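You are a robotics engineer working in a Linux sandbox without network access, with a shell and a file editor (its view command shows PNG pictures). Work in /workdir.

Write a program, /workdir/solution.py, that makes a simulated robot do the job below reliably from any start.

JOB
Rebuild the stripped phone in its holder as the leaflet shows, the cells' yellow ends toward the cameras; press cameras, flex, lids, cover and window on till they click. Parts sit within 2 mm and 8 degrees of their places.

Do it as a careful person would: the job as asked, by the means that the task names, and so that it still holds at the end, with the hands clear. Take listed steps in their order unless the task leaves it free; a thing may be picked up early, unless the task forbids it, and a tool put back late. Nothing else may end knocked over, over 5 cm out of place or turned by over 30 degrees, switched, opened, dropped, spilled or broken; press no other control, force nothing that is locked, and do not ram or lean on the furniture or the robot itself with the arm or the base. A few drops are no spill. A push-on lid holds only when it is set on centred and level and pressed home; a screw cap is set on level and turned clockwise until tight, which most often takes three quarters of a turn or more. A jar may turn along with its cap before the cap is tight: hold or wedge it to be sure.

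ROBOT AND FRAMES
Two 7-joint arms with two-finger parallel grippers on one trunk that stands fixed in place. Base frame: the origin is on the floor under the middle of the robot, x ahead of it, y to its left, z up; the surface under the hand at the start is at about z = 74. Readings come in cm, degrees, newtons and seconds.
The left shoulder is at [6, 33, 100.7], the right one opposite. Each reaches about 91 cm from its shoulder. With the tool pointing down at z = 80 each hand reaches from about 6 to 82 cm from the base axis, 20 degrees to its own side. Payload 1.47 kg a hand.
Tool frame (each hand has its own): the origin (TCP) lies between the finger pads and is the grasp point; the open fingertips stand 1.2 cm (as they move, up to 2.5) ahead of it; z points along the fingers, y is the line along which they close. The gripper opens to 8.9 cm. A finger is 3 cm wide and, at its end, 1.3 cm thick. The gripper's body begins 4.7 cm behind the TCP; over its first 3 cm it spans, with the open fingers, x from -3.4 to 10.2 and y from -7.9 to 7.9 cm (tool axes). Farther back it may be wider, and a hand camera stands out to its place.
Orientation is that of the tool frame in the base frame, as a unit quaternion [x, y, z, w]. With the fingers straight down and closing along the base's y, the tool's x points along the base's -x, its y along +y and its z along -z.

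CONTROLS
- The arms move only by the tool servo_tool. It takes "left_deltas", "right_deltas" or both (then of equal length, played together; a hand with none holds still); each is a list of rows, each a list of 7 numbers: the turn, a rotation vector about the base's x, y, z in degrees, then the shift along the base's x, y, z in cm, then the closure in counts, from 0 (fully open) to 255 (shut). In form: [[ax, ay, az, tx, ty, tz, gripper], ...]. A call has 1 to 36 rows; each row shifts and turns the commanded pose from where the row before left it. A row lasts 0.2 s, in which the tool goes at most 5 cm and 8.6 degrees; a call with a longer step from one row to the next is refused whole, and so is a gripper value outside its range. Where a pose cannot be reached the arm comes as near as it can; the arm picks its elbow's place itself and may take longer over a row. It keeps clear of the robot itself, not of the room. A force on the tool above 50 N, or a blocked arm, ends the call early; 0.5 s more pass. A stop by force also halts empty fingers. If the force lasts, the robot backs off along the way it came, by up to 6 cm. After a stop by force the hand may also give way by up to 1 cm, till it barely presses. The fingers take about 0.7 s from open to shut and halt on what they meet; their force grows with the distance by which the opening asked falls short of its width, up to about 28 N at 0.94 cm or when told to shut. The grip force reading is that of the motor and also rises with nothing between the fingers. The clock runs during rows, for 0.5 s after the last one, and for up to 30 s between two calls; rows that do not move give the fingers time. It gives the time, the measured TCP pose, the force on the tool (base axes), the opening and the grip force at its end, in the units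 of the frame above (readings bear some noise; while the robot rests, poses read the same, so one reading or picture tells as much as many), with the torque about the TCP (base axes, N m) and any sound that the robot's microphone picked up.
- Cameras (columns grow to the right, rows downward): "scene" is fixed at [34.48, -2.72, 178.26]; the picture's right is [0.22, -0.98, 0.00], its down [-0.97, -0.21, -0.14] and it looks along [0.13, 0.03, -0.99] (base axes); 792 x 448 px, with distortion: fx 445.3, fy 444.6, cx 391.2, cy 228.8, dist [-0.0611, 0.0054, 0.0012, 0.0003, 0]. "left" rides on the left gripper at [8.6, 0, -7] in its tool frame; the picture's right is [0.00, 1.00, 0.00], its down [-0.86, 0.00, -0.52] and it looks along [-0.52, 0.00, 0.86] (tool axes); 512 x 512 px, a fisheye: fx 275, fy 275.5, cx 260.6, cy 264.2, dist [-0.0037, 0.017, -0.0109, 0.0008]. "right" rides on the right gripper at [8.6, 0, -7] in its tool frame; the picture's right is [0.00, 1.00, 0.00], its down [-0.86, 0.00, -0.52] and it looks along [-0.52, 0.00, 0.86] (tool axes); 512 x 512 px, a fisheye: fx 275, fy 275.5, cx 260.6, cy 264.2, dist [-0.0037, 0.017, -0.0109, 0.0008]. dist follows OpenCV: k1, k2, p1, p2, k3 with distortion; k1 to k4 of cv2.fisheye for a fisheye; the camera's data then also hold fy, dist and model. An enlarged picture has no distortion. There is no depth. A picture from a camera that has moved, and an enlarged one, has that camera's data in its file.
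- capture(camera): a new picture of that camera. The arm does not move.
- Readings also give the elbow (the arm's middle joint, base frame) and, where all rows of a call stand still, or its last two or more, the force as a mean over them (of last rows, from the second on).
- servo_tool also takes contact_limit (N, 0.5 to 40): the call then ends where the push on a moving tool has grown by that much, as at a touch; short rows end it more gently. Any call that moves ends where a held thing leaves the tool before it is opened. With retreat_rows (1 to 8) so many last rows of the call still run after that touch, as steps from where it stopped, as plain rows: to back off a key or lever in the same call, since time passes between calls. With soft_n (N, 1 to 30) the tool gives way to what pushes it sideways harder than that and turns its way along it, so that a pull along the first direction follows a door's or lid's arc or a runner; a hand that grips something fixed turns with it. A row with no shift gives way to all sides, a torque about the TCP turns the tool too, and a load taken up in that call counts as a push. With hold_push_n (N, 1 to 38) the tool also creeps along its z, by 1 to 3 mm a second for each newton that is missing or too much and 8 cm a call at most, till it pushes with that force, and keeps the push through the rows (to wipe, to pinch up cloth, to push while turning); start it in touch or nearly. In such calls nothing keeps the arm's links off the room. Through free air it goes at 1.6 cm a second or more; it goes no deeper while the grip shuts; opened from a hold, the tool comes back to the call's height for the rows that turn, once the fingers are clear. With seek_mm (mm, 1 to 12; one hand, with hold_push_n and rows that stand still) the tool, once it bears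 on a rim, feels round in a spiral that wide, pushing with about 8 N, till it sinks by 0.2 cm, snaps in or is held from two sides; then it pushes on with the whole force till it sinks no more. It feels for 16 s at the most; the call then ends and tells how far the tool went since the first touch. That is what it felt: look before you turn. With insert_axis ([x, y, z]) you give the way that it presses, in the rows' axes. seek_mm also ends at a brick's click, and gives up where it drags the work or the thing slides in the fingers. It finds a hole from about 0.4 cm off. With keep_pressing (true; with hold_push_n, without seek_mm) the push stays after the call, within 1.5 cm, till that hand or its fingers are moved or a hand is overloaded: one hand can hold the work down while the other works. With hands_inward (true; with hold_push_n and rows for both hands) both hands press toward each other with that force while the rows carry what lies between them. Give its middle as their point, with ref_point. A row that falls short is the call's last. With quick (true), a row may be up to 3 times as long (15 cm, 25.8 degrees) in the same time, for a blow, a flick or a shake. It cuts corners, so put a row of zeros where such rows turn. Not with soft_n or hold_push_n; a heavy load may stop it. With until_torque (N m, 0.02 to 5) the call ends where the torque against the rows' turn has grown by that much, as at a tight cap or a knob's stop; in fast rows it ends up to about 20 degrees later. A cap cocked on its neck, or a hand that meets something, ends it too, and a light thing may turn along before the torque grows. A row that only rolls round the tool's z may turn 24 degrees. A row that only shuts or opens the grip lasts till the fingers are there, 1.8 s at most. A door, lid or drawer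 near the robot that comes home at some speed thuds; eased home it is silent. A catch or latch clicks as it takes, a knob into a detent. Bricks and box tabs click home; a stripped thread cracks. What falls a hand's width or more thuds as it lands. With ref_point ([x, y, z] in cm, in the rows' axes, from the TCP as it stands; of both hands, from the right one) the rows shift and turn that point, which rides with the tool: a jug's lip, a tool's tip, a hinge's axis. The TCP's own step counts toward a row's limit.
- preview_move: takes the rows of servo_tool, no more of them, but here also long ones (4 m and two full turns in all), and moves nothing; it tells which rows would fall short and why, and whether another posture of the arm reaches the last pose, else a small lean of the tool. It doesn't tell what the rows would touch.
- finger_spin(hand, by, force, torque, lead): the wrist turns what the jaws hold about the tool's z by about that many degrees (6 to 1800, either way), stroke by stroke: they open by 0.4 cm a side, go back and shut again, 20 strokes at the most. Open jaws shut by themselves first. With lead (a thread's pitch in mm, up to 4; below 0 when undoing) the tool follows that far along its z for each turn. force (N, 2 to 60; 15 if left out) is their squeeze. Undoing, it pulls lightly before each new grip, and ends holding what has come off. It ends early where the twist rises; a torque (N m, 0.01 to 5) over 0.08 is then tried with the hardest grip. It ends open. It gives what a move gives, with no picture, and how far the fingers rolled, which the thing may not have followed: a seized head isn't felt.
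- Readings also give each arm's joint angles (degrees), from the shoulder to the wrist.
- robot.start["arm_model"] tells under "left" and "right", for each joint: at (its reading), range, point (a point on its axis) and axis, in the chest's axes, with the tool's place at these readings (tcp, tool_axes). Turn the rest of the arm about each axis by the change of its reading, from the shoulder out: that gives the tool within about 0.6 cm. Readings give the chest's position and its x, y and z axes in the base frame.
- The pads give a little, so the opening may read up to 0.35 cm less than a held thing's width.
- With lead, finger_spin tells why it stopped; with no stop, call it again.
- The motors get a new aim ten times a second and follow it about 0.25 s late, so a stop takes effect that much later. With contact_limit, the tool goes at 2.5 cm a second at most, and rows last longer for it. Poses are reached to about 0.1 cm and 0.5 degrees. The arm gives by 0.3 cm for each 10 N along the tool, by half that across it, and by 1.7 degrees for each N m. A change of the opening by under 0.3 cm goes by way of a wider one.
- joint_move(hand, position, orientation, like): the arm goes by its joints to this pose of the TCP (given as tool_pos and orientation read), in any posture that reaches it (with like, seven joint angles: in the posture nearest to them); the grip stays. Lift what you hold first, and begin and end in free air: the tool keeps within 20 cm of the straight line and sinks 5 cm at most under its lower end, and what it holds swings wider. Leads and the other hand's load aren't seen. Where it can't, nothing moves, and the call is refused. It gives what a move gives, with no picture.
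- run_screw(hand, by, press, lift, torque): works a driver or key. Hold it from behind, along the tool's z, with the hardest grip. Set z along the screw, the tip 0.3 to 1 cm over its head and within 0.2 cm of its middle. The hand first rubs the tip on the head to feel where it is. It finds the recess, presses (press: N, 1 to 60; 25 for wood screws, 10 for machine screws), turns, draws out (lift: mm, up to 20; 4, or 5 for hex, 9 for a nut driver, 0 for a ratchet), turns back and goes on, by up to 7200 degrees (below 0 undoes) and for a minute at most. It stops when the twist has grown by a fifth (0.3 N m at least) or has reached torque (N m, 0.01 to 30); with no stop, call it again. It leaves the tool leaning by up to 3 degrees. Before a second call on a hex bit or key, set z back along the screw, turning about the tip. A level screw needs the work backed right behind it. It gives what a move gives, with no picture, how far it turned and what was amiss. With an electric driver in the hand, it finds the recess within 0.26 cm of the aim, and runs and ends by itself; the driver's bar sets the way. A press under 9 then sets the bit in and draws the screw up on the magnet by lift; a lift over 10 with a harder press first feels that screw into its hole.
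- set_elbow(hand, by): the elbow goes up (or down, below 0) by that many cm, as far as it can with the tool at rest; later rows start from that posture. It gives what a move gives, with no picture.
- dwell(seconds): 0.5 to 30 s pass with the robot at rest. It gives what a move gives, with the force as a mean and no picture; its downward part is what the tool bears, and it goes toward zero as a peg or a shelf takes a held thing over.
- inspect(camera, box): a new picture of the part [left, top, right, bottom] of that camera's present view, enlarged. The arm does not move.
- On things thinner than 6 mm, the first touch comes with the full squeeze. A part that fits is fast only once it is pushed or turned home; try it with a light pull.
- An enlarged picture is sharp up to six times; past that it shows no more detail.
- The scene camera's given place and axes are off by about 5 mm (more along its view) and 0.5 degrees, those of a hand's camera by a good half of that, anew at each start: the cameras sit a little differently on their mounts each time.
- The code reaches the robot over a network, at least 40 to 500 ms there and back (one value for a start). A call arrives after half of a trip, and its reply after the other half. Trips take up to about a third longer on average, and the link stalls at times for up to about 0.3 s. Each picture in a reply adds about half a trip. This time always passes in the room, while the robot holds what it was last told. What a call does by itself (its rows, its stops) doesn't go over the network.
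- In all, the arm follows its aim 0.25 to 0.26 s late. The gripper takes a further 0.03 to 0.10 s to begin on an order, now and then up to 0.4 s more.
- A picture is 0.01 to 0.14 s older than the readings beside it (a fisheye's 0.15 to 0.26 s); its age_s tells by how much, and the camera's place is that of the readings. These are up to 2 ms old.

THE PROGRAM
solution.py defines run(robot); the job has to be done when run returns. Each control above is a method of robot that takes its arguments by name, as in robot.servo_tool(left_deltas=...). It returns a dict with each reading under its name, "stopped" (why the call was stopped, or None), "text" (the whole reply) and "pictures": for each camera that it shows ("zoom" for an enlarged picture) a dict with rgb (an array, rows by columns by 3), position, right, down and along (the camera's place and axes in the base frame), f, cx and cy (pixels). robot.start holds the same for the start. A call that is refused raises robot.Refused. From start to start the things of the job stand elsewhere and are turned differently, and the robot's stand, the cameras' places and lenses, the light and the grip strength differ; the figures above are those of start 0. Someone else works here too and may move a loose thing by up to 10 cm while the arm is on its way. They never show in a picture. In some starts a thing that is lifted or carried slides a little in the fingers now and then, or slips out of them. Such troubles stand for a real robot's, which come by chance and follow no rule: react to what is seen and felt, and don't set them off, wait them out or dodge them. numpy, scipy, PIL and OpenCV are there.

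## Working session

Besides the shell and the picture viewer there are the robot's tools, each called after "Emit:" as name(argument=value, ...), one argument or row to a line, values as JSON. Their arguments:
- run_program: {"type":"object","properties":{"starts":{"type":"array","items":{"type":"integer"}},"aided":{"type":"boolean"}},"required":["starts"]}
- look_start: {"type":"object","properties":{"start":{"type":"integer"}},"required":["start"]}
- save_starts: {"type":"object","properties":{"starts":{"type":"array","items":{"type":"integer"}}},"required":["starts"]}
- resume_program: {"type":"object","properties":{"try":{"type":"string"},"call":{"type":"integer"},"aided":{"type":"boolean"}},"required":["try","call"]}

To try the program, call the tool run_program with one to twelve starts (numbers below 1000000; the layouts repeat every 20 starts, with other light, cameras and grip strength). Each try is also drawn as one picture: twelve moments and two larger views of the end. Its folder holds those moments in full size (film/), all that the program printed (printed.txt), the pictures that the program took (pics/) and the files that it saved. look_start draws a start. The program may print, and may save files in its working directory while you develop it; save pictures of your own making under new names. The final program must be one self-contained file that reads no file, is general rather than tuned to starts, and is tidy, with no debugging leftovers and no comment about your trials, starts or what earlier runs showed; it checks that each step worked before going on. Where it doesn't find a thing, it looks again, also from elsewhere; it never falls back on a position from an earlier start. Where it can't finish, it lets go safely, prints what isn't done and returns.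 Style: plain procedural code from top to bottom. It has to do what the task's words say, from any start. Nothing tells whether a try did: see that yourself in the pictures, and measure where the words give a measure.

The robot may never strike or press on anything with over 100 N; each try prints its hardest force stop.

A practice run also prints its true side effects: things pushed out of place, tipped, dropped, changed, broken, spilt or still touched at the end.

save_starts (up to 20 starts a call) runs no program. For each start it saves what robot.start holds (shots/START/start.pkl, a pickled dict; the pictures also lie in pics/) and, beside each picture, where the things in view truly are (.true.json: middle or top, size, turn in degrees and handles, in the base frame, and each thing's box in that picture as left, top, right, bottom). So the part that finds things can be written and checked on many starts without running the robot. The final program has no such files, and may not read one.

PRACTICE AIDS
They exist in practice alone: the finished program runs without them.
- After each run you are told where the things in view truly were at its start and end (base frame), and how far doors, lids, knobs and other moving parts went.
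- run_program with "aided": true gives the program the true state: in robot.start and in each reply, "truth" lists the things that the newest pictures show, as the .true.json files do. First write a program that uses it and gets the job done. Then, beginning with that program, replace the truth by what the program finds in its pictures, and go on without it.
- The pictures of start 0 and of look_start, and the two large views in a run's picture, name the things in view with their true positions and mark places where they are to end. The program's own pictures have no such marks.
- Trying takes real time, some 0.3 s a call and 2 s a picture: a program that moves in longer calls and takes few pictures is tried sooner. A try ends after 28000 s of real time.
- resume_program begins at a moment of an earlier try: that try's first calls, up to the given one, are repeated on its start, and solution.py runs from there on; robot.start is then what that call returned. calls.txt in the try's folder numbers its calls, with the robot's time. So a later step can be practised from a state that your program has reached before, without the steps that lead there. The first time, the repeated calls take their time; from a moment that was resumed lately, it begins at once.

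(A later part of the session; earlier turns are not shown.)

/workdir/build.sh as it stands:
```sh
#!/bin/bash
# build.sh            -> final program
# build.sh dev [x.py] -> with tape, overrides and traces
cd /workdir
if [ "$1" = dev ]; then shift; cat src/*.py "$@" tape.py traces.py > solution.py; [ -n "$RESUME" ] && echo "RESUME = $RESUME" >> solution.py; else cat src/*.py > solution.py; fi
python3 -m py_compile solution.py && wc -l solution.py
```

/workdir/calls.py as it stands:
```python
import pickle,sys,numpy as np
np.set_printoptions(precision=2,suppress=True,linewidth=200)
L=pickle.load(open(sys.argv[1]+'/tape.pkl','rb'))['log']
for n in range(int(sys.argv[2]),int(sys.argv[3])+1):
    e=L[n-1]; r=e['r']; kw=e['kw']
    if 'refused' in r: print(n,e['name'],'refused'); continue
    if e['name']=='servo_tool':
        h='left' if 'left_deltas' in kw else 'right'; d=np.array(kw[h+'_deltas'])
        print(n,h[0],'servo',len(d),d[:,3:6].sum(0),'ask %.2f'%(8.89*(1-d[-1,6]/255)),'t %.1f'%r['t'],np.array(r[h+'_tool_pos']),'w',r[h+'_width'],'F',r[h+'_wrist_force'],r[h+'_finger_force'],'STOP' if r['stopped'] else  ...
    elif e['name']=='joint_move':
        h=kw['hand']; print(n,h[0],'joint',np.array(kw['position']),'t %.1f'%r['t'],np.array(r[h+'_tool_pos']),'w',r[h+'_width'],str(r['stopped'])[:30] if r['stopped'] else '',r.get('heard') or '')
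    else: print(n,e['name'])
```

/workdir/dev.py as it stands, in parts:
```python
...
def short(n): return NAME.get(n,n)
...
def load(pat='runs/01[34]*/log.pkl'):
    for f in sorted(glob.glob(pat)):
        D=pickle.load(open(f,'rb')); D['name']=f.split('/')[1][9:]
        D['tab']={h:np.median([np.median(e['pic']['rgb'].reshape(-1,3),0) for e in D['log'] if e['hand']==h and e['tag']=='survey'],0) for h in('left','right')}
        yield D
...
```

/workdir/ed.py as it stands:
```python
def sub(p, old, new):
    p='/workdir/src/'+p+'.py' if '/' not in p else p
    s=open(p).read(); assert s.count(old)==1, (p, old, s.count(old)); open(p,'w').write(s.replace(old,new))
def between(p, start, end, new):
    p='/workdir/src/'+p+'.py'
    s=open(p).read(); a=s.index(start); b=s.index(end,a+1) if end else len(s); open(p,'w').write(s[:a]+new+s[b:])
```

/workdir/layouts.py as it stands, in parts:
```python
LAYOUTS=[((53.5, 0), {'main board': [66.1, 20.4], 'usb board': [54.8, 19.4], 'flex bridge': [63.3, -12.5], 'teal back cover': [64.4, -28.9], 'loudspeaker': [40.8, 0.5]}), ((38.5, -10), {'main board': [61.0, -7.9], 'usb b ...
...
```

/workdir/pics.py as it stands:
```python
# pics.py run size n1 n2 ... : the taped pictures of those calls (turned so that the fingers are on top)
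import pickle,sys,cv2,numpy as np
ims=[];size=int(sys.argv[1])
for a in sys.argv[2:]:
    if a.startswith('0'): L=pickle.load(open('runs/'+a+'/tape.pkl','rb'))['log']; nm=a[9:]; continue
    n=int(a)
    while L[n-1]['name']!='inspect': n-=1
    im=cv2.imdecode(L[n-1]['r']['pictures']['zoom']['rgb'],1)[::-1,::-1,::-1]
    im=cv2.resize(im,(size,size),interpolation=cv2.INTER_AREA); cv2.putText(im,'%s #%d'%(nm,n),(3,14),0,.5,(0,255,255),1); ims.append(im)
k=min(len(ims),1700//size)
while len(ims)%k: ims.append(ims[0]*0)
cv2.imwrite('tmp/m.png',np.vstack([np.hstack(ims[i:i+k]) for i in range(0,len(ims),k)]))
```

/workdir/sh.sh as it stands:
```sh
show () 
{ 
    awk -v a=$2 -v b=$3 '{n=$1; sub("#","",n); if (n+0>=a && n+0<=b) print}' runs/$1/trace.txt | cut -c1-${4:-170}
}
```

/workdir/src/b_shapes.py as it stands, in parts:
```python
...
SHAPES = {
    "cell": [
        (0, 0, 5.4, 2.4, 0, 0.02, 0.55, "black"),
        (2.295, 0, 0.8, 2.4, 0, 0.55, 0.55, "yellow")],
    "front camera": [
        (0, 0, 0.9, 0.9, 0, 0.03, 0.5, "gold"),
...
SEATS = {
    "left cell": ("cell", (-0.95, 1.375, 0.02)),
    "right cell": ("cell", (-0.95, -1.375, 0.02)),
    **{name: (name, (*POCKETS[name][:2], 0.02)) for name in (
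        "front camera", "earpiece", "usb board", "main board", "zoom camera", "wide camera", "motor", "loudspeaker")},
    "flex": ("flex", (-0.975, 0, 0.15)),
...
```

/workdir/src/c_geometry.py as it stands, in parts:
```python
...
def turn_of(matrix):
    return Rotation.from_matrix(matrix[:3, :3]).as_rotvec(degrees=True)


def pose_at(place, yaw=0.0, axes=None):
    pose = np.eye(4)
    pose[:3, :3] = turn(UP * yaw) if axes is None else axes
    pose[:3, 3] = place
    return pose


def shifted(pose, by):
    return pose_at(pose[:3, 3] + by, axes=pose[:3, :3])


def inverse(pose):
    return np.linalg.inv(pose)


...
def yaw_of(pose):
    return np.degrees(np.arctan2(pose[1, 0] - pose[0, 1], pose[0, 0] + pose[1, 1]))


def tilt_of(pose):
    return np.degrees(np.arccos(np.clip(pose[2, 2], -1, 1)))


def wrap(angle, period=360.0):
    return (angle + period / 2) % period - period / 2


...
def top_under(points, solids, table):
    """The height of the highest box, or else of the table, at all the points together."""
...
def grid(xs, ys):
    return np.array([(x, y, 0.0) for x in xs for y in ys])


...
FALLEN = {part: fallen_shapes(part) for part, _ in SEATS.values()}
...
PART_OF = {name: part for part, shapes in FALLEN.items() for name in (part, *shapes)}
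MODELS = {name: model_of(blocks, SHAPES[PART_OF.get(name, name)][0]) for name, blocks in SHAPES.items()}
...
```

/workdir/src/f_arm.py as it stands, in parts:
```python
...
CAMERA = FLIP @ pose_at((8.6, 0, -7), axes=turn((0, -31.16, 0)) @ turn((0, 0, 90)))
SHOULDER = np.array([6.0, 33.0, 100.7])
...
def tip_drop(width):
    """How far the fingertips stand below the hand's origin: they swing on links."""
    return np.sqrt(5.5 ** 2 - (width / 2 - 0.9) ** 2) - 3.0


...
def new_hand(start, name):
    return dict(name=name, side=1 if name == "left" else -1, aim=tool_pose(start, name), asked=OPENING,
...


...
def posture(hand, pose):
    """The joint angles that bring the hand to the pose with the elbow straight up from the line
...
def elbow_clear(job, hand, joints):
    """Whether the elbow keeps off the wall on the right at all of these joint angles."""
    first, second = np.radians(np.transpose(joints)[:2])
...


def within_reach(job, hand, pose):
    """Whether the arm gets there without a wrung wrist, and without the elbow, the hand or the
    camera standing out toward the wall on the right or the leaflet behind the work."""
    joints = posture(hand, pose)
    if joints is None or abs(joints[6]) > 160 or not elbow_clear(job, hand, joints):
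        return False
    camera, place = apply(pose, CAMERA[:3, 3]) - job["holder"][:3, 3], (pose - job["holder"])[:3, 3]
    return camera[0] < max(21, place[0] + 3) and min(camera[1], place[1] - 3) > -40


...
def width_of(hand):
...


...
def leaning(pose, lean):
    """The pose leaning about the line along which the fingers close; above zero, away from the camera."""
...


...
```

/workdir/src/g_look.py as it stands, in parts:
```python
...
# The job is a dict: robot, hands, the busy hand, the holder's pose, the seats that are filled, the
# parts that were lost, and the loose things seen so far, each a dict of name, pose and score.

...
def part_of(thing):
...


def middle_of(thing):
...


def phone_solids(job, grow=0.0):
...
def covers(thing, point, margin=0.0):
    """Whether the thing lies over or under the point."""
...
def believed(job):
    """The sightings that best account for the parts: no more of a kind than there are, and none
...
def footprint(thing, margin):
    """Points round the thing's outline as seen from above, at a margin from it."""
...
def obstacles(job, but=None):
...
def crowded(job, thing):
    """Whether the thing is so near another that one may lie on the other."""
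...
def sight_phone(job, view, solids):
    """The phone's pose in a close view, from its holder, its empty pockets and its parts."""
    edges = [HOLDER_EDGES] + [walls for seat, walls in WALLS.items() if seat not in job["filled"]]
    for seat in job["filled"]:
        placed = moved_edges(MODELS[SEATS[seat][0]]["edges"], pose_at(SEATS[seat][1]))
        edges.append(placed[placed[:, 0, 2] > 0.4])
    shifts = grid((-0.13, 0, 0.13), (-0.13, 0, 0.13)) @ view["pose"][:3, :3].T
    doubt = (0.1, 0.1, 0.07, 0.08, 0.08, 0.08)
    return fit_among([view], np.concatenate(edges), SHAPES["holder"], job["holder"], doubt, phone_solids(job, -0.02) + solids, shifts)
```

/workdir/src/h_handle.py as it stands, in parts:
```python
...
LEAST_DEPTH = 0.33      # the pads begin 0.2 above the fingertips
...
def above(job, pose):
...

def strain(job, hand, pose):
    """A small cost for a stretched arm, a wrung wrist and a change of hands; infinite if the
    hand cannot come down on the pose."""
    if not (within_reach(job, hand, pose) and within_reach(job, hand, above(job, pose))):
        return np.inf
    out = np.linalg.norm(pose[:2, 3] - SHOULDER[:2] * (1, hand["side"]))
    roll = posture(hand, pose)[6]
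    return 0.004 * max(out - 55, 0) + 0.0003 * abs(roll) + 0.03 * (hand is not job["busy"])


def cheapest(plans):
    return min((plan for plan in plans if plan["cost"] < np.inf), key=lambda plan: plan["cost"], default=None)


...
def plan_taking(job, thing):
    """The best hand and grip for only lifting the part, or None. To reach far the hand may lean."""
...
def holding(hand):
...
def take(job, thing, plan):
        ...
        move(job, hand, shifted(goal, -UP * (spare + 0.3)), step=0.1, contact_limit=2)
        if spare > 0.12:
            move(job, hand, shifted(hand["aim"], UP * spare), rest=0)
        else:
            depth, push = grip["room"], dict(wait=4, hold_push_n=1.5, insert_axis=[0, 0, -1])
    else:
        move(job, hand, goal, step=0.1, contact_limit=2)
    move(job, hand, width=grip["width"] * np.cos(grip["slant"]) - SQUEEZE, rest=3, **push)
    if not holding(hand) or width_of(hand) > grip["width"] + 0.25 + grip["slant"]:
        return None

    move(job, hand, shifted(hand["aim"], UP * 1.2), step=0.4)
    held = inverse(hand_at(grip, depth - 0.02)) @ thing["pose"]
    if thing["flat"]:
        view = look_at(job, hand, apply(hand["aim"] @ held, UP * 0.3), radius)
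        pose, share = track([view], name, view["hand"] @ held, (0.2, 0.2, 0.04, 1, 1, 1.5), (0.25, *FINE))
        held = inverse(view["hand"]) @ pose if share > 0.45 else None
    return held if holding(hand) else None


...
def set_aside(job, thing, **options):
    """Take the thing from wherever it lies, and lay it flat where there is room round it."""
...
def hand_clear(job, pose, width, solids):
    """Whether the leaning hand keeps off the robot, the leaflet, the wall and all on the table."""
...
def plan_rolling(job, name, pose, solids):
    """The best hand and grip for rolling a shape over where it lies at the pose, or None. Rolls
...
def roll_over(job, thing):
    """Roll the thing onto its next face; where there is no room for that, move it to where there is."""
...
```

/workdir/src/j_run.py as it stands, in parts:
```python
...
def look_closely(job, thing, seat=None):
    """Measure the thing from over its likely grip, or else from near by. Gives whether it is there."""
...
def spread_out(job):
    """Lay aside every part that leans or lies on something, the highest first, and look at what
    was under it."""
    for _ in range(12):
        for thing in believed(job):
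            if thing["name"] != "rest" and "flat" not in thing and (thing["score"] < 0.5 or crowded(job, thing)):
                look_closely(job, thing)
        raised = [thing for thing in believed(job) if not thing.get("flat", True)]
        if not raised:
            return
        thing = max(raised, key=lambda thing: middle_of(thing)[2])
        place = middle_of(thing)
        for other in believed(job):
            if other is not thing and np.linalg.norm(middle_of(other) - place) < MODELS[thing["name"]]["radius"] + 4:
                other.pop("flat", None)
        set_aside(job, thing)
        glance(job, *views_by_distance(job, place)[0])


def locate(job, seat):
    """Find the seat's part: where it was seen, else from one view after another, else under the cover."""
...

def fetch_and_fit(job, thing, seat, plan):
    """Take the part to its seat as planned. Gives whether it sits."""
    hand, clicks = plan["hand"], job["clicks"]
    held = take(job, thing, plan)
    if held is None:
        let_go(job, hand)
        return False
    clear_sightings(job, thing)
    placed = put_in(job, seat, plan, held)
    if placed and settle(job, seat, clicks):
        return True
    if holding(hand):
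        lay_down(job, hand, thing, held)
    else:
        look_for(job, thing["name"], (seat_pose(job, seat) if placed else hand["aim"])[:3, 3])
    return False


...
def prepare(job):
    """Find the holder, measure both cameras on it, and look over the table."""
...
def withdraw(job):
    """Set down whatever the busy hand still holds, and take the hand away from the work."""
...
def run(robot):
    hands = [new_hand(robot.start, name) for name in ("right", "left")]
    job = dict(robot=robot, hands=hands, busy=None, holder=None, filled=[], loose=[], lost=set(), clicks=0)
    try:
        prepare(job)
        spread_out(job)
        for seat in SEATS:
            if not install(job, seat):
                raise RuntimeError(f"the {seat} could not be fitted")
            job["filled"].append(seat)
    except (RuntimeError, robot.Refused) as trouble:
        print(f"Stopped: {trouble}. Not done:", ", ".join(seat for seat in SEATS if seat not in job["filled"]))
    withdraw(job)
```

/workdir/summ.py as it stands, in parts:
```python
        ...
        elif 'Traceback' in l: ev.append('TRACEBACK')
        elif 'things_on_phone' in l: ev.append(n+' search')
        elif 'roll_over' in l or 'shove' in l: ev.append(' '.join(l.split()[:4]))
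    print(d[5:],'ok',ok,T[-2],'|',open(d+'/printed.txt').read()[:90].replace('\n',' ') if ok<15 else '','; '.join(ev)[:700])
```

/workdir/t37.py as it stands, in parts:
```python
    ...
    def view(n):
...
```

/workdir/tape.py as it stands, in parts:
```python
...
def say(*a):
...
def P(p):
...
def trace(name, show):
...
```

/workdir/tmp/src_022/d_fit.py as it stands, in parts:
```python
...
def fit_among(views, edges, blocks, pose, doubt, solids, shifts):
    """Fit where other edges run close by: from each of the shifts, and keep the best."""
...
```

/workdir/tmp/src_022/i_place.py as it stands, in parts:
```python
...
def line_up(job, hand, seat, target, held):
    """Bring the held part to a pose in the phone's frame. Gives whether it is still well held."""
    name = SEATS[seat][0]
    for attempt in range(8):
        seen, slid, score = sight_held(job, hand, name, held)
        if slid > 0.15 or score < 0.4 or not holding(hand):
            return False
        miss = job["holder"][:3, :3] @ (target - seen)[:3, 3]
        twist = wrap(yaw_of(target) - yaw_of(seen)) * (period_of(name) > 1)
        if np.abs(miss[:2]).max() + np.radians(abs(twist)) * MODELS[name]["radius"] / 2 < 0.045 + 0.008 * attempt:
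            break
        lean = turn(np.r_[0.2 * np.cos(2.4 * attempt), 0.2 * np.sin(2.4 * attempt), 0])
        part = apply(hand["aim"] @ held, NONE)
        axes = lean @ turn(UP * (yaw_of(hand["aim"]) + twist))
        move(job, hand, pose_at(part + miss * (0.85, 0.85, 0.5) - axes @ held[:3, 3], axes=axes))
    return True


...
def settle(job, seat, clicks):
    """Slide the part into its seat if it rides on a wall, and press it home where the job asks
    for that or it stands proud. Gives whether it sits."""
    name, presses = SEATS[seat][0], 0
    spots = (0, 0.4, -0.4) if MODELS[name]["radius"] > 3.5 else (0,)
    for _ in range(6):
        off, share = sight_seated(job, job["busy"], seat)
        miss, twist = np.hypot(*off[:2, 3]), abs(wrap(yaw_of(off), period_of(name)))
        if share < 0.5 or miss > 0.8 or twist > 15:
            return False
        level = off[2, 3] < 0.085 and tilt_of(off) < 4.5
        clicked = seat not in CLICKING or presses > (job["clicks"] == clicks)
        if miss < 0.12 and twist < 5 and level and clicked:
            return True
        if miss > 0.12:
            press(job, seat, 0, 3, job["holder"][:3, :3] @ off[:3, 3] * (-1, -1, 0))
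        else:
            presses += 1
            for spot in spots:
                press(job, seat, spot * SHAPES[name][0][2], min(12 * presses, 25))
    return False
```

```bash
cd /workdir && source sh.sh; show 022_start42 1 110 330; show 022_start42 767 840 190; show 022_start46 60 90 250; python3 pics.py 340 022_start46 406 409 412 418 421 2>&1 | tail -3; python3 calls.py runs/022_start46 406 413
```

```text
#11 calibrate right [ 0.31  0.15 -0.16] [-0.27 -0.26 -0.19] | ['[ 43.53 -10.    76.55] y0.0 t0.2', '[ 43.57 -10.01  76.59] y0.0 t0.1']
#23 calibrate left [-0.26 -0.22 -0.28] [ 0.04 -0.04 -0.21] | ['[ 43.55 -10.07  76.7 ] y0.1 t0.1', '[ 43.42 -10.04  76.54] y0.0 t0.1']
#57 survey wide camera 0.82 [37.   3.2]; cell 0.81 [54.2  9.7]; earpiece 0.80 [ 42.8 -19.9]; cover 0.79 [ 47.1 -33. ]; flex 0.78 [ 33.9 -34.6]; speaker lid 0.78 [ 59.  -16.9]; loudspeaker 0.75 [ 39.2 -19.8]; usb board 0.69 [ 49.4 -19.1]; cell 0.67 [32.7 -5.7]; motor 0.61 [54.7 -5.7]; main board 0.59 [36.5  8. ]; zoom camera 0.58
#62 lying_flat cell 0.81 [54.2  9.7] -> [54.08  9.71 73.87] y-113.8 t0.5 0.93
#64 lying_anyhow cell 2 views -> [54.21  9.65 74.07] y-113.8 t1.8 0.78
#68 lying_flat speaker lid 0.78 [ 59.  -16.9] -> [ 58.15 -17.53  74.06] y152.9 t0.1 0.45
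#71 lying_anyhow speaker lid 2 views -> [ 59.   -17.02  75.22] y153.9 t1.1 0.77
#74 lying_flat copper lid 0.24 [41.6 -3.9] -> [41.56 -3.87 74.34] y-0.9 t7.1 0.00
#76 lying_anyhow copper lid 2 views -> [43.44 -2.28 73.84] y91.4 t22.5 0.34
#80 lying_flat window 0.18 [54.3 10.5] -> [53.85  8.84 74.05] y57.4 t0.1 0.23
#82 lying_anyhow window 2 views -> [54.49 10.46 75.41] y61.8 t42.7 0.30
#92 take speaker lid right take 90 put None off 0.00 w 2.2 room 0.99/0.00 depth 0.59 gap 0.00 lean 0 slant 0 => [-0.01  0.   -2.33] y-90.0 t1.1 w 2.29 depth 0.57
#100 lay_down speaker lid 0.95 [ 52.5 -26. ]
#102 glance [ 50.92 -12.03  94.  ] y180.0 t0.0
#105 lying_flat copper lid 0.20 [45.6 -3.8] -> [45.57 -3.77 73.98] y-0.5 t8.1 0.00
#107 lying_anyhow copper lid 2 views -> [43.63 -2.23 73.9 ] y90.0 t5.9 0.35
#109 lying_flat cell 1.78 [54.2  9.6] -> [54.14  9.7  73.96] y-113.9 t0.5 0.94
#767 glance [ 45.52 -35.43  94.  ] y90.0 t0.0
#769 glance [ 45.52 -19.43  94.  ] y90.0 t0.0
#771 glance [ 50.92 -12.03  94.  ] y180.0 t0.0
#773 glance [ 36.92 -12.03  94.  ] y180.0 t0.0
#777 glance [ 31.52 -35.43  94.  ] y90.0 t0.0
#779 glance [ 31.52 -19.43  94.  ] y90.0 t0.0
#782 glance [ 40.12 -12.03  94.  ] y0.0 t0.0
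#787 glance [50.92  3.97 94.  ] y180.0 t0.0
#789 glance [45.52 -4.63 94.  ] y-90.0 t0.0
#791 glance [59.52  9.37 94.  ] y-90.0 t0.0
#793 glance [31.52 -4.63 94.  ] y-90.0 t0.0
#795 glance [45.52  9.37 94.  ] y-90.0 t0.0
#797 glance [31.52  9.37 94.  ] y-90.0 t0.0
#800 lying_flat copper lid 0.16 [41.6 -4.5] -> [41.63 -4.54 76.28] y-0.5 t6.2 0.00
#802 lying_anyhow copper lid 2 views -> [41.42 -4.3  75.78] y0.0 t3.5 0.08
#804 lying_flat copper lid 0.16 [38.5 -8. ] -> [38.42 -7.92 76.06] y91.3 t27.8 0.00
#806 lying_anyhow copper lid 2 views -> [36.59 -7.81 74.52] y89.1 t25.4 0.12
#811 lying_flat cover 0.95 [ 46.5 -34.1] -> [ 46.57 -34.01  74.38] y179.5 t1.4 0.82
#813 lying_anyhow cover 2 views -> [ 46.58 -34.02  74.34] y179.7 t3.6 0.77
#821 take cover right take 0 put None off 0.00 w 5.9 room 1.29/0.00 depth 0.75 gap 0.00 lean 0 slant 3 => [-0.02  0.06 -2.32] y0.0 t3.6 w 6.00 depth 0.73
#828 lay_down cover 0.95 [ 46.5 -34.1]
#830 glance [ 45.52 -19.43  94.  ] y90.0 t0.0
#61 lying_flat speaker lid 0.45 [52.2 -7.6] -> [51.91 -7.58 74.3 ] y86.7 t0.1 0.64
#63 lying_anyhow speaker lid 2 views -> [51.94 -7.6  74.74] y88.5 t50.5 0.92
#65 lying_flat front camera 0.38 [46.3  3.2] -> [46.34  3.04 73.98] y1.9 t0.0 0.97
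#73 take speaker lid right take 90 put None off -0.43 w 2.2 room -0.05/0.00 depth 0.34 gap 0.00 lean 0 slant 0 => [ 0.73 -0.   -2.43] y-89.8 t50.5 w 2.25 depth 0.46
   #76 servo_tool stopped in row 1: the held thing left the tool; the commanded pose is now the measured one
#80 lay_down speaker lid 0.95 [ 50.5 -18.7]
#83 glance [ 36.87 -11.97  93.99] y180.0 t0.0
#88 lying_flat cell 0.79 [41.3 19.6] -> [41.16 19.43 74.02] y130.2 t0.5 0.93
406 inspect
407 r servo 1 [ 0.01 -0.25  0.  ] ask 1.90 t 574.4 [ 51.51 -24.27  81.56] w 1.93 F [-0.4, -0.1, 0.2] 0.1  
408 r servo 10 [ 0.   0.  -4.1] ask 1.90 t 577.0 [ 51.52 -24.42  77.54] w 1.93 F [0.0, 0.7, -0.4] 0.1  
409 inspect
410 r servo 1 [-0.11  0.2   0.  ] ask 1.90 t 578.1 [ 51.52 -24.08  77.44] w 1.93 F [-0.3, -0.6, -0.9] 0.1  
411 r servo 15 [ 0.    0.   -1.37] ask 1.90 t 580.2 [ 51.49 -23.99  76.98] w 1.93 F [-0.3, 0.7, 0.3] 0.0 STOP 
412 r servo 8 [0. 0. 0.] ask 0.95 t 583.1 [ 51.46 -23.98  76.88] w 0.84 F [-0.1, -0.4, 0.8] 0.4  
413 r servo 3 [0. 0. 0.] ask 1.24 t 584.4 [ 51.47 -23.98  76.89] w 1.24 F [-0.6, 0.0, 1.1] 0.0  
```

View /workdir/tmp/m.png

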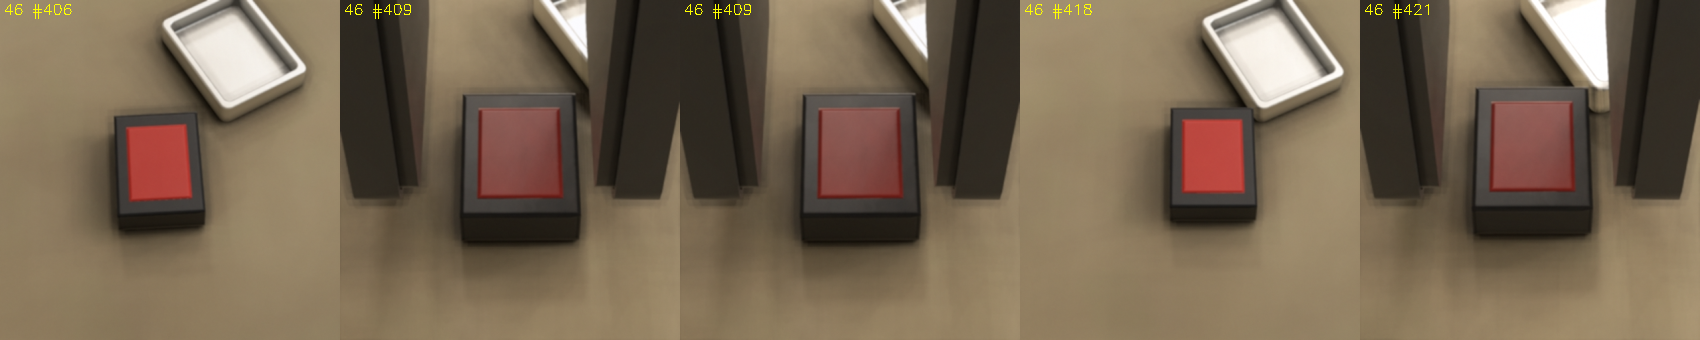

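```bash
cd /workdir && export OMP_NUM_THREADS=1 && cat > t41.py <<'E'
# map of where rolling is possible
import sys,json,time
exec(open('dev.py').read())
from layouts import LAYOUTS
S0=pickle.load(open('runs/022_start41/tape.pkl','rb'))['start']
def scene(s):
    T={}
    for f in glob.glob(f'shots/{s}/pics/*.true.json'):
        J=json.load(open(f)); J=J if isinstance(J,list) else J.get('things',J)
        for t in J: T[t['name'],tuple(np.round(t['centre']))]=t
    H=pose_at((*LAYOUTS[s][0],76.6))
    loose=[dict(name=short(t['name']),pose=pose_at((*t['centre'][:2],74),t['yaw']+90),score=1) for t in T.values() if short(t['name']) in FALLEN]+[dict(name='rest',pose=pose_at((H[0,3]+15,H[1,3],74)),score=1)]
    return dict(hands=[new_hand(S0,h) for h in('right','left')],busy=None,holder=H,filled=[],loose=loose,lost=set())
if __name__=='__main__':
  for s in map(int,sys.argv[1:]):
    job=scene(s); H=job['holder']; name='front camera on its side'
    solids=[(p,h+(1.2,1.2,0.2)) for p,h in obstacles(job)]; raw=obstacles(job)
    print(s,H[:2,3])
    for x in range(17,-16,-2):
        row=''
        for y in range(30,-33,-2):
            pt=H[:3,3]+(x,y,-2.6)
            if top_under(pt+grid((-.8,0,.8),(-.8,0,.8)),raw,0.0): row+=' #'; continue
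            a=sum(plan_rolling(job,name,pose_at(pt,yaw),solids) is not None for yaw in range(0,180,30))
            b=a or sum(plan_rolling(job,name,pose_at(pt,yaw),[]) is not None for yaw in range(0,180,30))
            row+=' %d'%a if a else ' o' if b else ' .'
        print('%3d'%x,row)
E
time python3 t41.py 13
```

```text
13 [38.5 -5. ]
 17  . . . . . . . . . . . # # # # # # # # # . . . . . . . . . . . .
 15  . . . . . . . . . . . # # # # # # # # # . . . . . . . # # # # .
 13  . . . . . # # # o # # # # # # # # # # # o o o o # # # # # # # .
 11  . . . . . o # # # o o o o o o o o o o o o o o o # # # # # # # .
  9  . . . . . o o o o o o o o o o o o o o o o o o o # # # # # # . .
  7  . . . # # # o o o o o o o # # # # # o o o o o o # # # o o . . .
  5  . # # # # o o o o o o # o # # # # # o o o o o o o o o . . . . .
  3  . . . . . o o o o o o o o # # # # # o o o o o 1 . . . . . . . .
  1  # . . . . . 1 o # # o o # # # # # # # # . . . . . . . . . . . .
 -1  . . . . . . . . . # o o # # # # # # # # . # # . . . . . . . . .
 -3  . . . . . # # . . o o o o # # # # # . . . # # # . . . . . . . .
 -5  . . . . . # # . . o o o o # # # # # . . . # # . . . . . . . . .
 -7  . . . . . . # . . o o . . # # # # # . . . . . . . . . . . . . .
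 -9  # . . . . . . . . o . . . . . . o . . . . . . . . . . . . . . .
-11  # . . . . . . . . . . . # . . . . . . . . . . . . . . . . . . .
-13  # . . . . . . . . . . # # # . . . . . . . . . . . . . . . . . .
-15  # . . . . . . . . . # # # . . . . . . . . . . . . . . . . . . .
real	0m12.254s
user	0m9.444s
sys	0m0.774s
```

```bash
cd /workdir && export OMP_NUM_THREADS=1 && cat > t42.py <<'E'
exec(open('t41.py').read().split("if __name__")[0])
job=scene(13); H=job['holder']
for pt in ((-3,-14),(-3,-22),(-9,-18),(-5,20),(5,24)):
  for hand in job['hands']:
    if hand['side']*(H[1,3]+pt[1])<-8: continue
    for yaw in range(0,360,45):
        p=pose_at(H[:3,3]+(*pt,-0.2),yaw); out=[]
        for lean in (65,32,0,-25):
            q=leaning(p,lean); j=posture(hand,q)
            out.append('None' if j is None else '%4d/%4d/%4d%s%s'%(j[4],j[5],j[6],' ' if elbow_clear(job,hand,j) else 'E',' ' if hand_clear(job,q,1,[]) else 'H'))
        print(pt,hand['name'],yaw,' | '.join(out))
E
python3 t42.py; python3 - <<'E'
import pickle
S0=pickle.load(open('/workdir/runs/022_start41/tape.pkl','rb'))['start']
print([j['range'] for j in S0['arm_model']['right']['joints']] if 'joints' in S0['arm_model']['right'] else str(S0['arm_model']['right'])[:600])
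E
```

```text
(-3, -14) right 0   13/  98/-171 H |   11/  61/-169   |    0/  21/-154   | -132/   9/ -26  
(-3, -14) right 45  -10/  99/ 173 H |   -8/  62/ 171   |    0/  21/ 160   |  148/   7/  13  
(-3, -14) right 90  -35/  85/ 164   |  -31/  52/ 154   |    0/  21/ 115   |   65/  26/  48  
(-3, -14) right 135  -69/  68/ 168 H |  -65/  35/ 143 H |    0/  21/  70   |   32/  43/  32  
(-3, -14) right 180 None | -130/  15/ 154 H |    0/  21/  25   |   10/  53/  12  
(-3, -14) right 225 None |  142/  13/-159 H |    0/  21/ -19   |   -8/  54/  -9  
(-3, -14) right 270   75/  67/-170 H |   71/  33/-142   |    0/  21/ -64   |  -29/  45/ -30  
(-3, -14) right 315   38/  82/-164 H |   34/  50/-152   |    0/  21/-109   |  -59/  29/ -46  
(-3, -22) right 0    5/  97/-176 H |    5/  61/-175   |    0/  20/-168   | None
(-3, -22) right 45  -17/  93/ 170 H |  -15/  58/ 166   |    0/  20/ 146   |  112/  12/  38  
(-3, -22) right 90  -43/  78/ 166   |  -40/  47/ 151   |    0/  20/ 101   |   53/  32/  42  
(-3, -22) right 135  -81/  65/ 174 H |  -81/  29/ 143 H |    0/  20/  56   |   25/  46/  25  
(-3, -22) right 180 None | None |    0/  20/  11   |    4/  52/   5  
(-3, -22) right 225 None | None |    0/  20/ -33   |  -14/  50/ -15  
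(-3, -22) right 270   60/  70/-168 H |   57/  38/-146 H |    0/  20/ -78   |  -37/  40/ -34  
(-3, -22) right 315   29/  86/-166 H |   26/  53/-158 H |    0/  20/-123   |  -74/  22/ -47  
(-9, -18) right 0   11/  90/-174   |   10/  57/-171   |    0/  20/-156 H | None
(-9, -18) right 45  -10/  90/ 174   |   -9/  57/ 172   |    0/  20/ 158   | None
(-9, -18) right 90  -33/  79/ 169   |  -32/  49/ 157   |    0/  20/ 113   |   63/  27/  44  
(-9, -18) right 135  -65/  67/ 174 H |  -66/  35/ 146 H |    0/  20/  68   |   31/  42/  28  
(-9, -18) right 180 None | None |    0/  20/  23   |    9/  49/   9  
(-9, -18) right 225 None | None |    0/  20/ -21   |   -9/  49/  -9  
(-9, -18) right 270   66/  67/-174 H |   67/  34/-145   |    0/  20/ -66   |  -30/  42/ -27  
(-9, -18) right 315   34/  79/-169 H |   33/  48/-156   |    0/  20/-111   |  -61/  28/ -44 H
(-5, 20) left 0   17/  96/-169 H |   15/  60/-165   |    0/  21/-146   | -112/  12/ -38  
(-5, 20) left 45   44/  79/-163 H |   39/  47/-149   |    0/  21/-101   |  -52/  32/ -44  
(-5, 20) left 90   84/  65/-172 H |   80/  29/-142   |    0/  21/ -56   |  -24/  47/ -26  
(-5, 20) left 135 None | None |    0/  21/ -11   |   -4/  54/  -5  
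(-5, 20) left 180 None | -116/  18/ 148 H |    0/  21/  33   |   13/  52/  16  
(-5, 20) left 225  -62/  70/ 166 H |  -57/  38/ 144 H |    0/  21/  78   |   36/  41/  35  
(-5, 20) left 270  -30/  88/ 164   |  -26/  54/ 156   |    0/  21/ 123   |   73/  23/  49  
(-5, 20) left 315   -6/ 101/ 175   |   -5/  63/ 174   |    0/  21/ 168   |  170/   6/  -3  
(5, 24) left 0   12/ 110/-170 H |    8/  68/-169 H |    0/  25/-159   | -142/   9/ -20  
(5, 24) left 45   38/  90/-158 H |   30/  56/-149 H |    0/  25/-114   |  -59/  28/ -54  
(5, 24) left 90   74/  68/-162 H |   63/  36/-136   |    0/  25/ -69   |  -29/  47/ -36  
(5, 24) left 135  135/  61/-176 H |  129/  13/-151 H |    0/  25/ -24   |   -9/  59/ -13  
(5, 24) left 180 -142/  62/ 177 H | -138/  11/ 156   |    0/  25/  20   |    8/  59/  11  
(5, 24) left 225  -78/  67/ 163 H |  -67/  34/ 136   |    0/  25/  65   |   27/  48/  34 H
(5, 24) left 270  -40/  87/ 158   |  -33/  54/ 148   |    0/  25/ 110   |   55/  30/  53 H
(5, 24) left 315  -14/ 109/ 168 H |  -10/  68/ 167 H |    0/  25/ 155   |  130/  10/  29 H
{'at': [79.93, -32.84, -46.58, 121.48, -23.43, 83.04, -138.66], 'range': [[-175.0, 175.0], [-116.0, 118.0], [-175.0, 175.0], [-3.0, 181.0], [-175.0, 175.0], [-95.0, 178.0], [-175.0, 175.0]], 'point': [[6.0, -33.0, 0.0], [6.0, -33.0, 0.0], [3.22, -48.64, 24.62], [7.51, -46.33, 26.57], [35.72, -25.62, 29.5], [35.72, -25.62, 29.5], [41.43, -20.6, 19.8]], 'axis': [[0.0, 0.0, 1.0], [-0.9846, 0.1749, 0.0], [-0.0948, -0.5339, 0.8402], [-0.5701, 0.721, 0.3938], [0.7455, 0.6555, -0.1208], [-0.6604, 0.7509, -0.0009], [0.0009, -0.0004, -1.0]], 'slides': [False, False, False, False, False, False, False], 
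```

```bash
cd /workdir && export OMP_NUM_THREADS=1 && python3 - <<'E'
from ed import *
sub('f_arm','abs(joints[6]) > 160 or','abs(joints[6]) > 160 + tilt_of(pose) / 6 or')
E
python3 t41.py 13 12 | cut -c1-70; time python3 t40.py 13 12 14 6 15 16 17 18 19
```

```text
13 [38.5 -5. ]
 17  . . . . . . . . . . . # # # # # # # # # . . . . . . . . . . . .
 15  . . . . . . . . . . . # # # # # # # # # . . . . . . . # # # # .
 13  . . . . . # # # o # # # # # # # # # # # o o o o # # # # # # # .
 11  . . . . . o # # # o o o o o o o o o o o o o o o # # # # # # # .
  9  . . . . . o o o o o o o o o o o o o o o o o o o # # # # # # . .
  7  . . . # # # o o o o o o o # # # # # o o o o o o # # # o o o . .
  5  . # # # # o o o o o o # o # # # # # o o o o o o o o o o o o . .
  3  . . . . . o o o o o o o o # # # # # o o o o o 1 1 1 1 1 1 1 . .
  1  # . . . . o 1 o # # o o # # # # # # # # o o o o 1 1 1 1 o . . .
 -1  . . . . . o o o o # o o # # # # # # # # o # # o 1 1 1 1 o o . .
 -3  . . . . . # # o o o o o o # # # # # o o o # # # 1 1 1 1 2 1 . .
 -5  . . . . . # # o o o o o o # # # # # o o o # # o 2 2 2 2 2 1 . .
 -7  . . . . . o # o o o 1 o o # # # # # o o 1 o o o 1 2 2 2 2 1 . .
 -9  # . . . . o o o o o o o o o o o o o o o 1 o o 1 1 1 1 1 1 . . .
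-11  # . . . . 1 1 1 o o o o # o o o o o o o o o o 1 1 1 . . . . . .
-13  # . . . . . . . . . . # # # . . . . . . . . . . . . . . . . . .
-15  # . . . . . . . . . # # # . . . . . . . . . . . . . . . . . . .
12 [43.5 -5. ]
 17  . . . . . . . . . . . # # # # # # # # # . . . . . . . . . . . .
 15  . . . . . . . . . . . # # # # # # # # # # # . . . . . . . . # .
 13  . . . . . o o 1 . o o # # # # # # # # # o o o o 1 o o o o # # #
 11  . . . . . o o o o o o o o o o o o o o o o o o o o o o o o # # #
  9  . . . o o o o o o o o o o o o o o o o o o # # o o o # o o # # #
  7  . . # o o o # # # # o o o # # # # # o o o # # o o # # o # # # #
  5  . . . . . o o o # # o o o # # # # # o o o o o o # # o o # # # #
  3  . . . . . o o o o o o o o # # # # # o o o o o o o o o o # # # #
  1  . . . . . 1 1 1 o o o o # # # # # # # # o # # o o o o o o # # .
 -1  . . . . . o 1 1 o o o o # # # # # # # # o # o o 1 3 3 1 o o . .
 -3  . . . # # o 1 1 o o o o o # # # # # o o o o o o 2 o o o o o . .
 -5  # . . . . o 1 1 o o o o o # # # # # o o o o o 1 2 o # o o o . .
 -7  # # . . . o 1 o o # # o o # # # # # o # # o o 1 o o # # o o . .
 -9  # . . . . 1 2 o # # # # o o o o o o o # # o o 2 o o # # o 1 . .
-11  . . . . . 1 1 o # # # o o o o o o o o o o o o 2 o o o o o 1 . .
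-13  . . . . . 1 1 o o o o o 2 1 1 1 o o 1 o o o o 1 1 o o o 1 1 . .
-15  . . . . . 1 1 1 o o 1 1 1 1 1 1 o o o o o o 1 1 1 1 1 . . . . .
13 [38.5 -5. ] 16 -7,-10 -7,10 1,-22 1,-22 -1,-20 -9,-18 3,-16 3,-16 -3,-22 -11,-16 19s
12 [43.5 -5. ] 16 -5,-16 -5,16 -13,-16 -13,-16 -3,-18 -13,18 -13,-18 1,16 -9,-30 -9,20 19s
14 [38.5  0. ] 15 -7,-10 -1,18 -5,20 -5,20 7,-20 -7,18 9,-18 -7,16 -7,20 -7,20 32s
6 [ 43.5 -10. ] 16 5,-10 -1,18 -11,-10 -3,20 7,-20 -13,8 5,-18 -3,18 5,-28 -7,18 14s
15 [ 43.5 -15. ] 16 -5,-16 11,20 -1,-16 -7,-16 -7,-18 -11,-16 -5,-16 -7,-16 -5,-14 9,24 19s
16 [38.5  0. ] 16 11,-20 -5,16 11,-22 11,-22 11,-22 11,-22 9,-20 9,-20 11,-26 -9,26 40s
17 [48.5 -5. ] 16 5,-18 -9,16 -13,-16 -7,20 3,-22 -9,18 3,-20 -13,-6 5,18 5,18 18s
18 [38.5 -5. ] 16 5,-16 5,16 5,-18 -1,18 3,-18 -1,18 1,-16 -3,16 9,-30 -5,20 11s
19 [38.5 -5. ] 16 -1,-18 -7,10 -3,-18 -3,-18 -3,-20 -7,-18 -1,-20 11,-16 -7,-20 -7,-20 16s
real	3m11.758s
user	3m10.471s
sys	0m0.237s
```

```bash
cd /workdir && source sh.sh; show 022_start49 535 640 190; ls runs/022_start49; grep -h "window" runs/022_start*/trace.txt | grep -E "sight_seated" | cut -c1-100
```

```text
#536 take cover right take 180 put 180 off 0.00 w 5.9 room 0.95/2.50 depth 0.60 gap 0.00 lean 0 slant 0 => [-0.07 -0.   -2.34] y179.9 t0.0 w 5.95 depth 0.72
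#540 sight_held [-0.04  0.06  0.96] y0.1 t0.3 slid 0.01 0.80
#542 sight_held [-0.04  0.05  0.96] y0.1 t0.3 slid 0.01 0.80
#544 sight_held [-0.01 -0.01  0.95] y-0.3 t0.2 slid 0.01 0.78
   #545 servo_tool heard: snap | stopped in row 14: TOUCH
#546 sight_held [-0.02 -0.01  0.04] y-0.2 t0.1 slid 0.00 0.75
#553 sight_seated cover [0.01 0.02 0.01] y-0.3 t0.5 0.79
#558 press cover 0.0 12 drag None clicks 7
#563 press cover 5.1 12 drag None clicks 7
#568 press cover -5.1 12 drag None clicks 7
#572 sight_seated cover [0.01 0.02 0.01] y-0.3 t0.5 0.77
#572 settle SETTLED cover True
#574 lying_flat window 0.76 [ 54.1 -26. ] -> [ 54.2  -26.18  74.13] y105.5 t0.1 0.92
#582 take window right take 90 put 270 off 0.00 w 3.8 room 0.40/0.32 depth 0.40 gap 0.08 lean 0 slant 0 => [-0.02  0.   -2.4 ] y-89.9 t0.6 w 3.80 depth 0.41
#586 sight_held [-0.03 -0.18  0.2 ] y179.9 t0.5 slid 0.02 0.49
#588 sight_held [-0.12  0.35  0.35] y180.0 t1.0 slid 0.01 0.77
#590 sight_held [ 0.03 -0.01  0.32] y180.0 t0.5 slid 0.02 0.83
#592 sight_held [ 0.03 -0.    0.12] y180.0 t0.6 slid 0.02 0.81
#598 sight_seated window [ 0.03 -0.02  0.11] y0.1 t0.1 0.88
   #602 servo_tool heard: snap | stopped in row 20: TOUCH
#603 press window 0.0 12 drag None clicks 8
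#607 sight_seated window [ 0.01 -0.01 -0.  ] y-0.1 t0.4 0.91
#607 settle SETTLED window True
calls.txt
film
film.png
pics
printed.txt
solution.py
tape.pkl
trace.txt
#661 sight_seated window [-0.01  0.05  0.12] y0.2 t0.5 0.90
#670 sight_seated window [0.01 0.01 0.  ] y0.1 t0.6 0.92
#595 sight_seated window [0.05 0.06 0.14] y0.1 t1.5 0.90
#604 sight_seated window [0.01 0.04 0.01] y-0.0 t1.4 0.92
#775 sight_seated window [0.04 0.06 0.13] y-0.1 t1.2 0.92
#784 sight_seated window [0.01 0.03 0.02] y-0.1 t0.8 0.94
#598 sight_seated window [ 0.03 -0.02  0.11] y0.1 t0.1 0.88
#607 sight_seated window [ 0.01 -0.01 -0.  ] y-0.1 t0.4 0.91
#630 sight_seated window [-0.02  0.02  0.12] y-0.1 t0.3 0.91
#639 sight_seated window [0.   0.03 0.  ] y-0.2 t0.9 0.93
#743 sight_seated window [0.05 0.02 0.14] y0.3 t1.1 0.92
#752 sight_seated window [0.01 0.04 0.01] y0.2 t1.4 0.93
#609 sight_seated window [ 0.02 -0.02  0.13] y-0.1 t0.7 0.92
#618 sight_seated window [0.   0.02 0.  ] y-0.1 t0.9 0.93
```

```bash
cd /workdir && export OMP_NUM_THREADS=1 && python3 - <<'E'
from ed import *
between('h_handle','def strain(','def cheapest(','''def strain(job, hand, pose):
    """A small cost for a stretched arm, a wrung wrist and a change of hands, and a larger one for
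    a grip like one that has failed; infinite if the hand cannot come down on the pose."""
    if not (within_reach(job, hand, pose) and within_reach(job, hand, above(job, pose))):
        return np.inf
    out = np.linalg.norm(pose[:2, 3] - SHOULDER[:2] * (1, hand["side"]))
    roll = posture(hand, pose)[6]
    alike = [np.linalg.norm((pose - old)[:3, 3]) for old in job["failed"] if abs(wrap(yaw_of(pose) - yaw_of(old), 180)) < 20]
    again = sum(0.4 / (1 + distance) for distance in alike if distance < 3)
    return 0.004 * max(out - 55, 0) + 0.0003 * abs(roll) + 0.03 * (hand is not job["busy"]) + again


''')
sub('h_handle','''    if not holding(hand) or width_of(hand) > grip["width"] + 0.25 + grip["slant"]:
        return None
''','''    if not holding(hand) or width_of(hand) > grip["width"] + 0.25 + grip["slant"]:
        job["failed"].append(goal)
        return None
''')
sub('i_place','''        level = off[2, 3] < 0.085 and tilt_of(off) < 4.5
''','''        highest = off[2, 3] + np.abs(off[2, :2]) @ SHAPES[name][0][2:4] / 2
        level = off[2, 3] < 0.085 and highest < 0.15 and tilt_of(off) < 6.5
''')
sub('i_place','''        if np.abs(miss[:2]).max() + np.radians(abs(twist)) * MODELS[name]["radius"] / 2 < 0.045 + 0.008 * attempt:
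''','''        worst = np.abs(miss[:2]).max() + np.radians(abs(twist)) * MODELS[name]["radius"] / 2
        if worst < 0.045 + 0.008 * attempt and score > 0.6 - 0.05 * attempt:
''')
sub('g_look','''    shifts = grid((-0.13, 0, 0.13), (-0.13, 0, 0.13)) @ view["pose"][:3, :3].T
    doubt = (0.1, 0.1, 0.07, 0.08, 0.08, 0.08)
    return fit_among([view], np.concatenate(edges), SHAPES["holder"], job["holder"], doubt, phone_solids(job, -0.02) + solids, shifts)''',
'''    edges, solids = np.concatenate(edges), phone_solids(job, -0.02) + solids
    doubt, fits = (0.1, 0.1, 0.07, 0.08, 0.08, 0.08), []
    for far in (0.13, 0.28):
        shifts = grid((-far, 0, far), (-far, 0, far)) @ view["pose"][:3, :3].T
        fits.append(fit_among([view], edges, SHAPES["holder"], job["holder"], doubt, solids, shifts))
        if fits[-1][1] > 0.65:
            break
    return max(fits, key=lambda found: found[1])''')
sub('g_look','''# parts that were lost, and the loose things seen so far, each a dict of name, pose and score.''','''# parts that were lost, the grips that failed, and the loose things seen so far, each a dict of
# name, pose and score.''')
sub('j_run','lost=set(), clicks=0','lost=set(), failed=[], clicks=0')
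sub('j_run','''            if thing["name"] != "rest" and "flat" not in thing and (thing["score"] < 0.5 or crowded(job, thing)):
''','''            doubtful = thing["name"] == "cover" or thing["score"] < 0.5 or crowded(job, thing)
            if doubtful and thing["name"] != "rest" and "flat" not in thing:
''')
sub('j_run','''            set_aside(job, thing)
        elif fetch_and_fit''','''            set_aside(job, in_the_way(job, thing) or thing)
        elif fetch_and_fit''')
sub('j_run','''def fetch_and_fit(''','''def in_the_way(job, thing):
    """The part next to the thing that leaves no room for the fingers, if there is one."""
    plan = plan_taking(job, thing)
    near = [other for other in believed(job) if other is not thing and other["name"] != "rest"
            and any(covers(other, point) for point in footprint(thing, 1.2))]
    hemmed_in = thing["flat"] and plan and plan["take"]["room"] < LEAST_DEPTH
    return next((other for other in near if hemmed_in and look_closely(job, other)), None)


def fetch_and_fit(''')
sub('/workdir/t40.py','lost=set()','lost=set(),failed=[]')
sub('/workdir/t41.py','lost=set()','lost=set(),failed=[]')
E
cat > traces.py <<'E'
def TH(t): return '%s %.2f %s' % (t['name'], t['score'], middle_of(t)[:2].round(1))
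def PL(r): return r and '%s take %d put %s off %.2f w %.1f room %.2f/%.2f depth %.2f gap %.2f lean %d slant %.0f' % (r['hand']['name'], r['take']['yaw'], r.get('put', {}).get('yaw'), r['take']['offset'], r['take']['width'], r['take']['room'], r.get('put', {}).get('room', 0), r['depth'], r.get('gap', 0), r['take']['lean'], np.degrees(r['take']['slant']))
LONG = {'cell':'battery cell','motor':'vibration motor','flex':'flex bridge','copper lid':'copper shield lid','cover':'teal back cover','window':'camera window'}
def TR(part):
    T = [t for t in _T.last.get('truth', []) if part in t['name'] or LONG.get(part) == t['name']]
    return ' '.join('TRUE %s top %.2f y%d t%d' % (t['centre'], t['foot_top_z'][1] if 'foot_top_z' in t else 0, t.get('yaw', 0) + 90, t.get('tilt', 0)) for t in T)
_FITS = []
def _keep(name):
    f = globals()[name]
    def g(job, view, name_, *a):
        r = f(job, view, name_, *a); w = name_[len(PART_OF[name_]):].split()
        _FITS.append('%s%s %.2f z%.1f t%.0f' % ('' if name == 'lying_flat' else '2', w[-1] if w else 'up', r[1], r[0][2, 3] - 74, tilt_of(r[0]))); return r
    globals()[name] = g
_keep('lying_flat'); _keep('lying_anyhow')
def _fits():
    s = ', '.join(_FITS); _FITS.clear(); return s
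trace('calibrate', lambda r, job, hand: '%s %s %s | %s' % (hand['name'], (hand['mount'] - CAMERA)[:3, 3], turn_of(hand['mount'] @ inverse(CAMERA)), [P(p) for p in r]))
trace('survey', lambda r, job: 'holder %s ' % P(job['holder']) + '; '.join(TH(t) for t in believed(job)))
trace('glance', lambda r, job, hand, pose: P(pose))
trace('measure', lambda r, job, hand, thing: '%s %s %s %s | %s %s' % (r, thing['name'], P(thing['pose']), 'flat' if thing.get('flat') else 'raised', _fits(), TR(part_of(thing))))
trace('take', lambda r, job, thing, plan: '%s %s => %s w %.2f' % (thing['name'], PL(plan), P(r), _T.last[plan['hand']['name'] + '_width']) + ('' if r is None else ' depth %.2f' % (r[2, 3] + MODELS[thing['name']]['height'] + tip_drop(plan['take']['width']))))
trace('lay_down', lambda r, job, hand, thing, held, *a: '%s %s' % (thing['name'], P(hand['aim'])))
trace('look_for', lambda r, job, part, point: '%s %s: %s %s' % (part, point, '; '.join(TH(t) + ' z%.1f' % (t['pose'][2, 3] - 74) for t in [t for t in job['loose'] if part_of(t) == part][:3]), TR(part)))
trace('roll_over', lambda r, job, thing: TH(thing))
trace('sight_held', lambda r, job, hand, name, held: '%s slid %.2f %.2f' % (P(shifted(r[0], -min((np.array(v[1]) for v in SEATS.values() if v[0] == name), key=lambda p: np.linalg.norm(p - r[0][:3, 3])))), r[1], r[2]))
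trace('sight_seated', lambda r, job, hand, seat: '%s %s %.2f' % (seat, P(r[0]), r[1]))
trace('press', lambda r, job, seat, along, force, drag=None: '%s %.1f %d drag %s clicks %d' % (seat, along, force, drag, job['clicks']))
trace('settle', lambda r, job, seat, clicks: 'SETTLED %s %s' % (seat, r))
E
python3 - <<'E'
import re
s=open('/workdir/summ.py').read()
s=s.replace("elif 'things_on_phone' in l: ev.append(n+' search')","elif ' look_for ' in l: ev.append(n+' search '+l.split()[2])").replace("' '.join(l.split()[:4])","n+' roll '+' '.join(re.match(r'\\S+ \\S+ ([a-z ]+)',l)[1].split())")
open('/workdir/summ.py','w').write(s)
E
cat > exp6.py <<'E'

# roll chosen parts over once, then let the program's own logic right them again
SETS = [["cell", "flex", "usb board"], ["main board", "window", "earpiece"], ["flex", "motor", "speaker lid"], ["usb board", "front camera", "cell"], ["window", "cover", "main board"]]
def run(robot):
    hands = [new_hand(robot.start, name) for name in ("right", "left")]
    job = dict(robot=robot, hands=hands, busy=None, holder=None, filled=[], loose=[], lost=set(), failed=[], clicks=0)
    prepare(job)
    spread_out(job)
    for part in SETS[int(abs(robot.start['left_joint angles'][0]) * 10 + abs(robot.start['left_joint angles'][1]) * 10) % 5]:
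        seat = next(s for s in SEATS if SEATS[s][0] == part)
        say('PART', part)
        turned = False
        for step in range(12):
            things = [t for t in believed(job) if part_of(t) == part and t['name'] != part]
            thing = things[0] if things and look_closely(job, things[0]) else locate(job, seat)
            if thing is None: say('LOST', part); break
            if thing['name'] != part: turned = True
            elif turned: say('RIGHTED', part); break
            elif step > 3: say('UNTURNED', part); break
            roll_over(job, thing)
    withdraw(job)
E
./build.sh dev exp6.py; python3 - <<'E'
import pickle,glob
for s in range(20):
    S=pickle.load(open(f'/workdir/shots/{s}/start.pkl','rb')); a=S['left_joint angles']; print(s,int(abs(a[0])*10+abs(a[1])*10)%5,end='; ')
E
```

```text
1947 solution.py
0 0; 1 4; 2 1; 3 4; 4 2; 5 4; 6 1; 7 2; 8 4; 9 4; 10 2; 11 0; 12 3; 13 1; 14 2; 15 1; 16 0; 17 0; 18 3; 19 1; 
```

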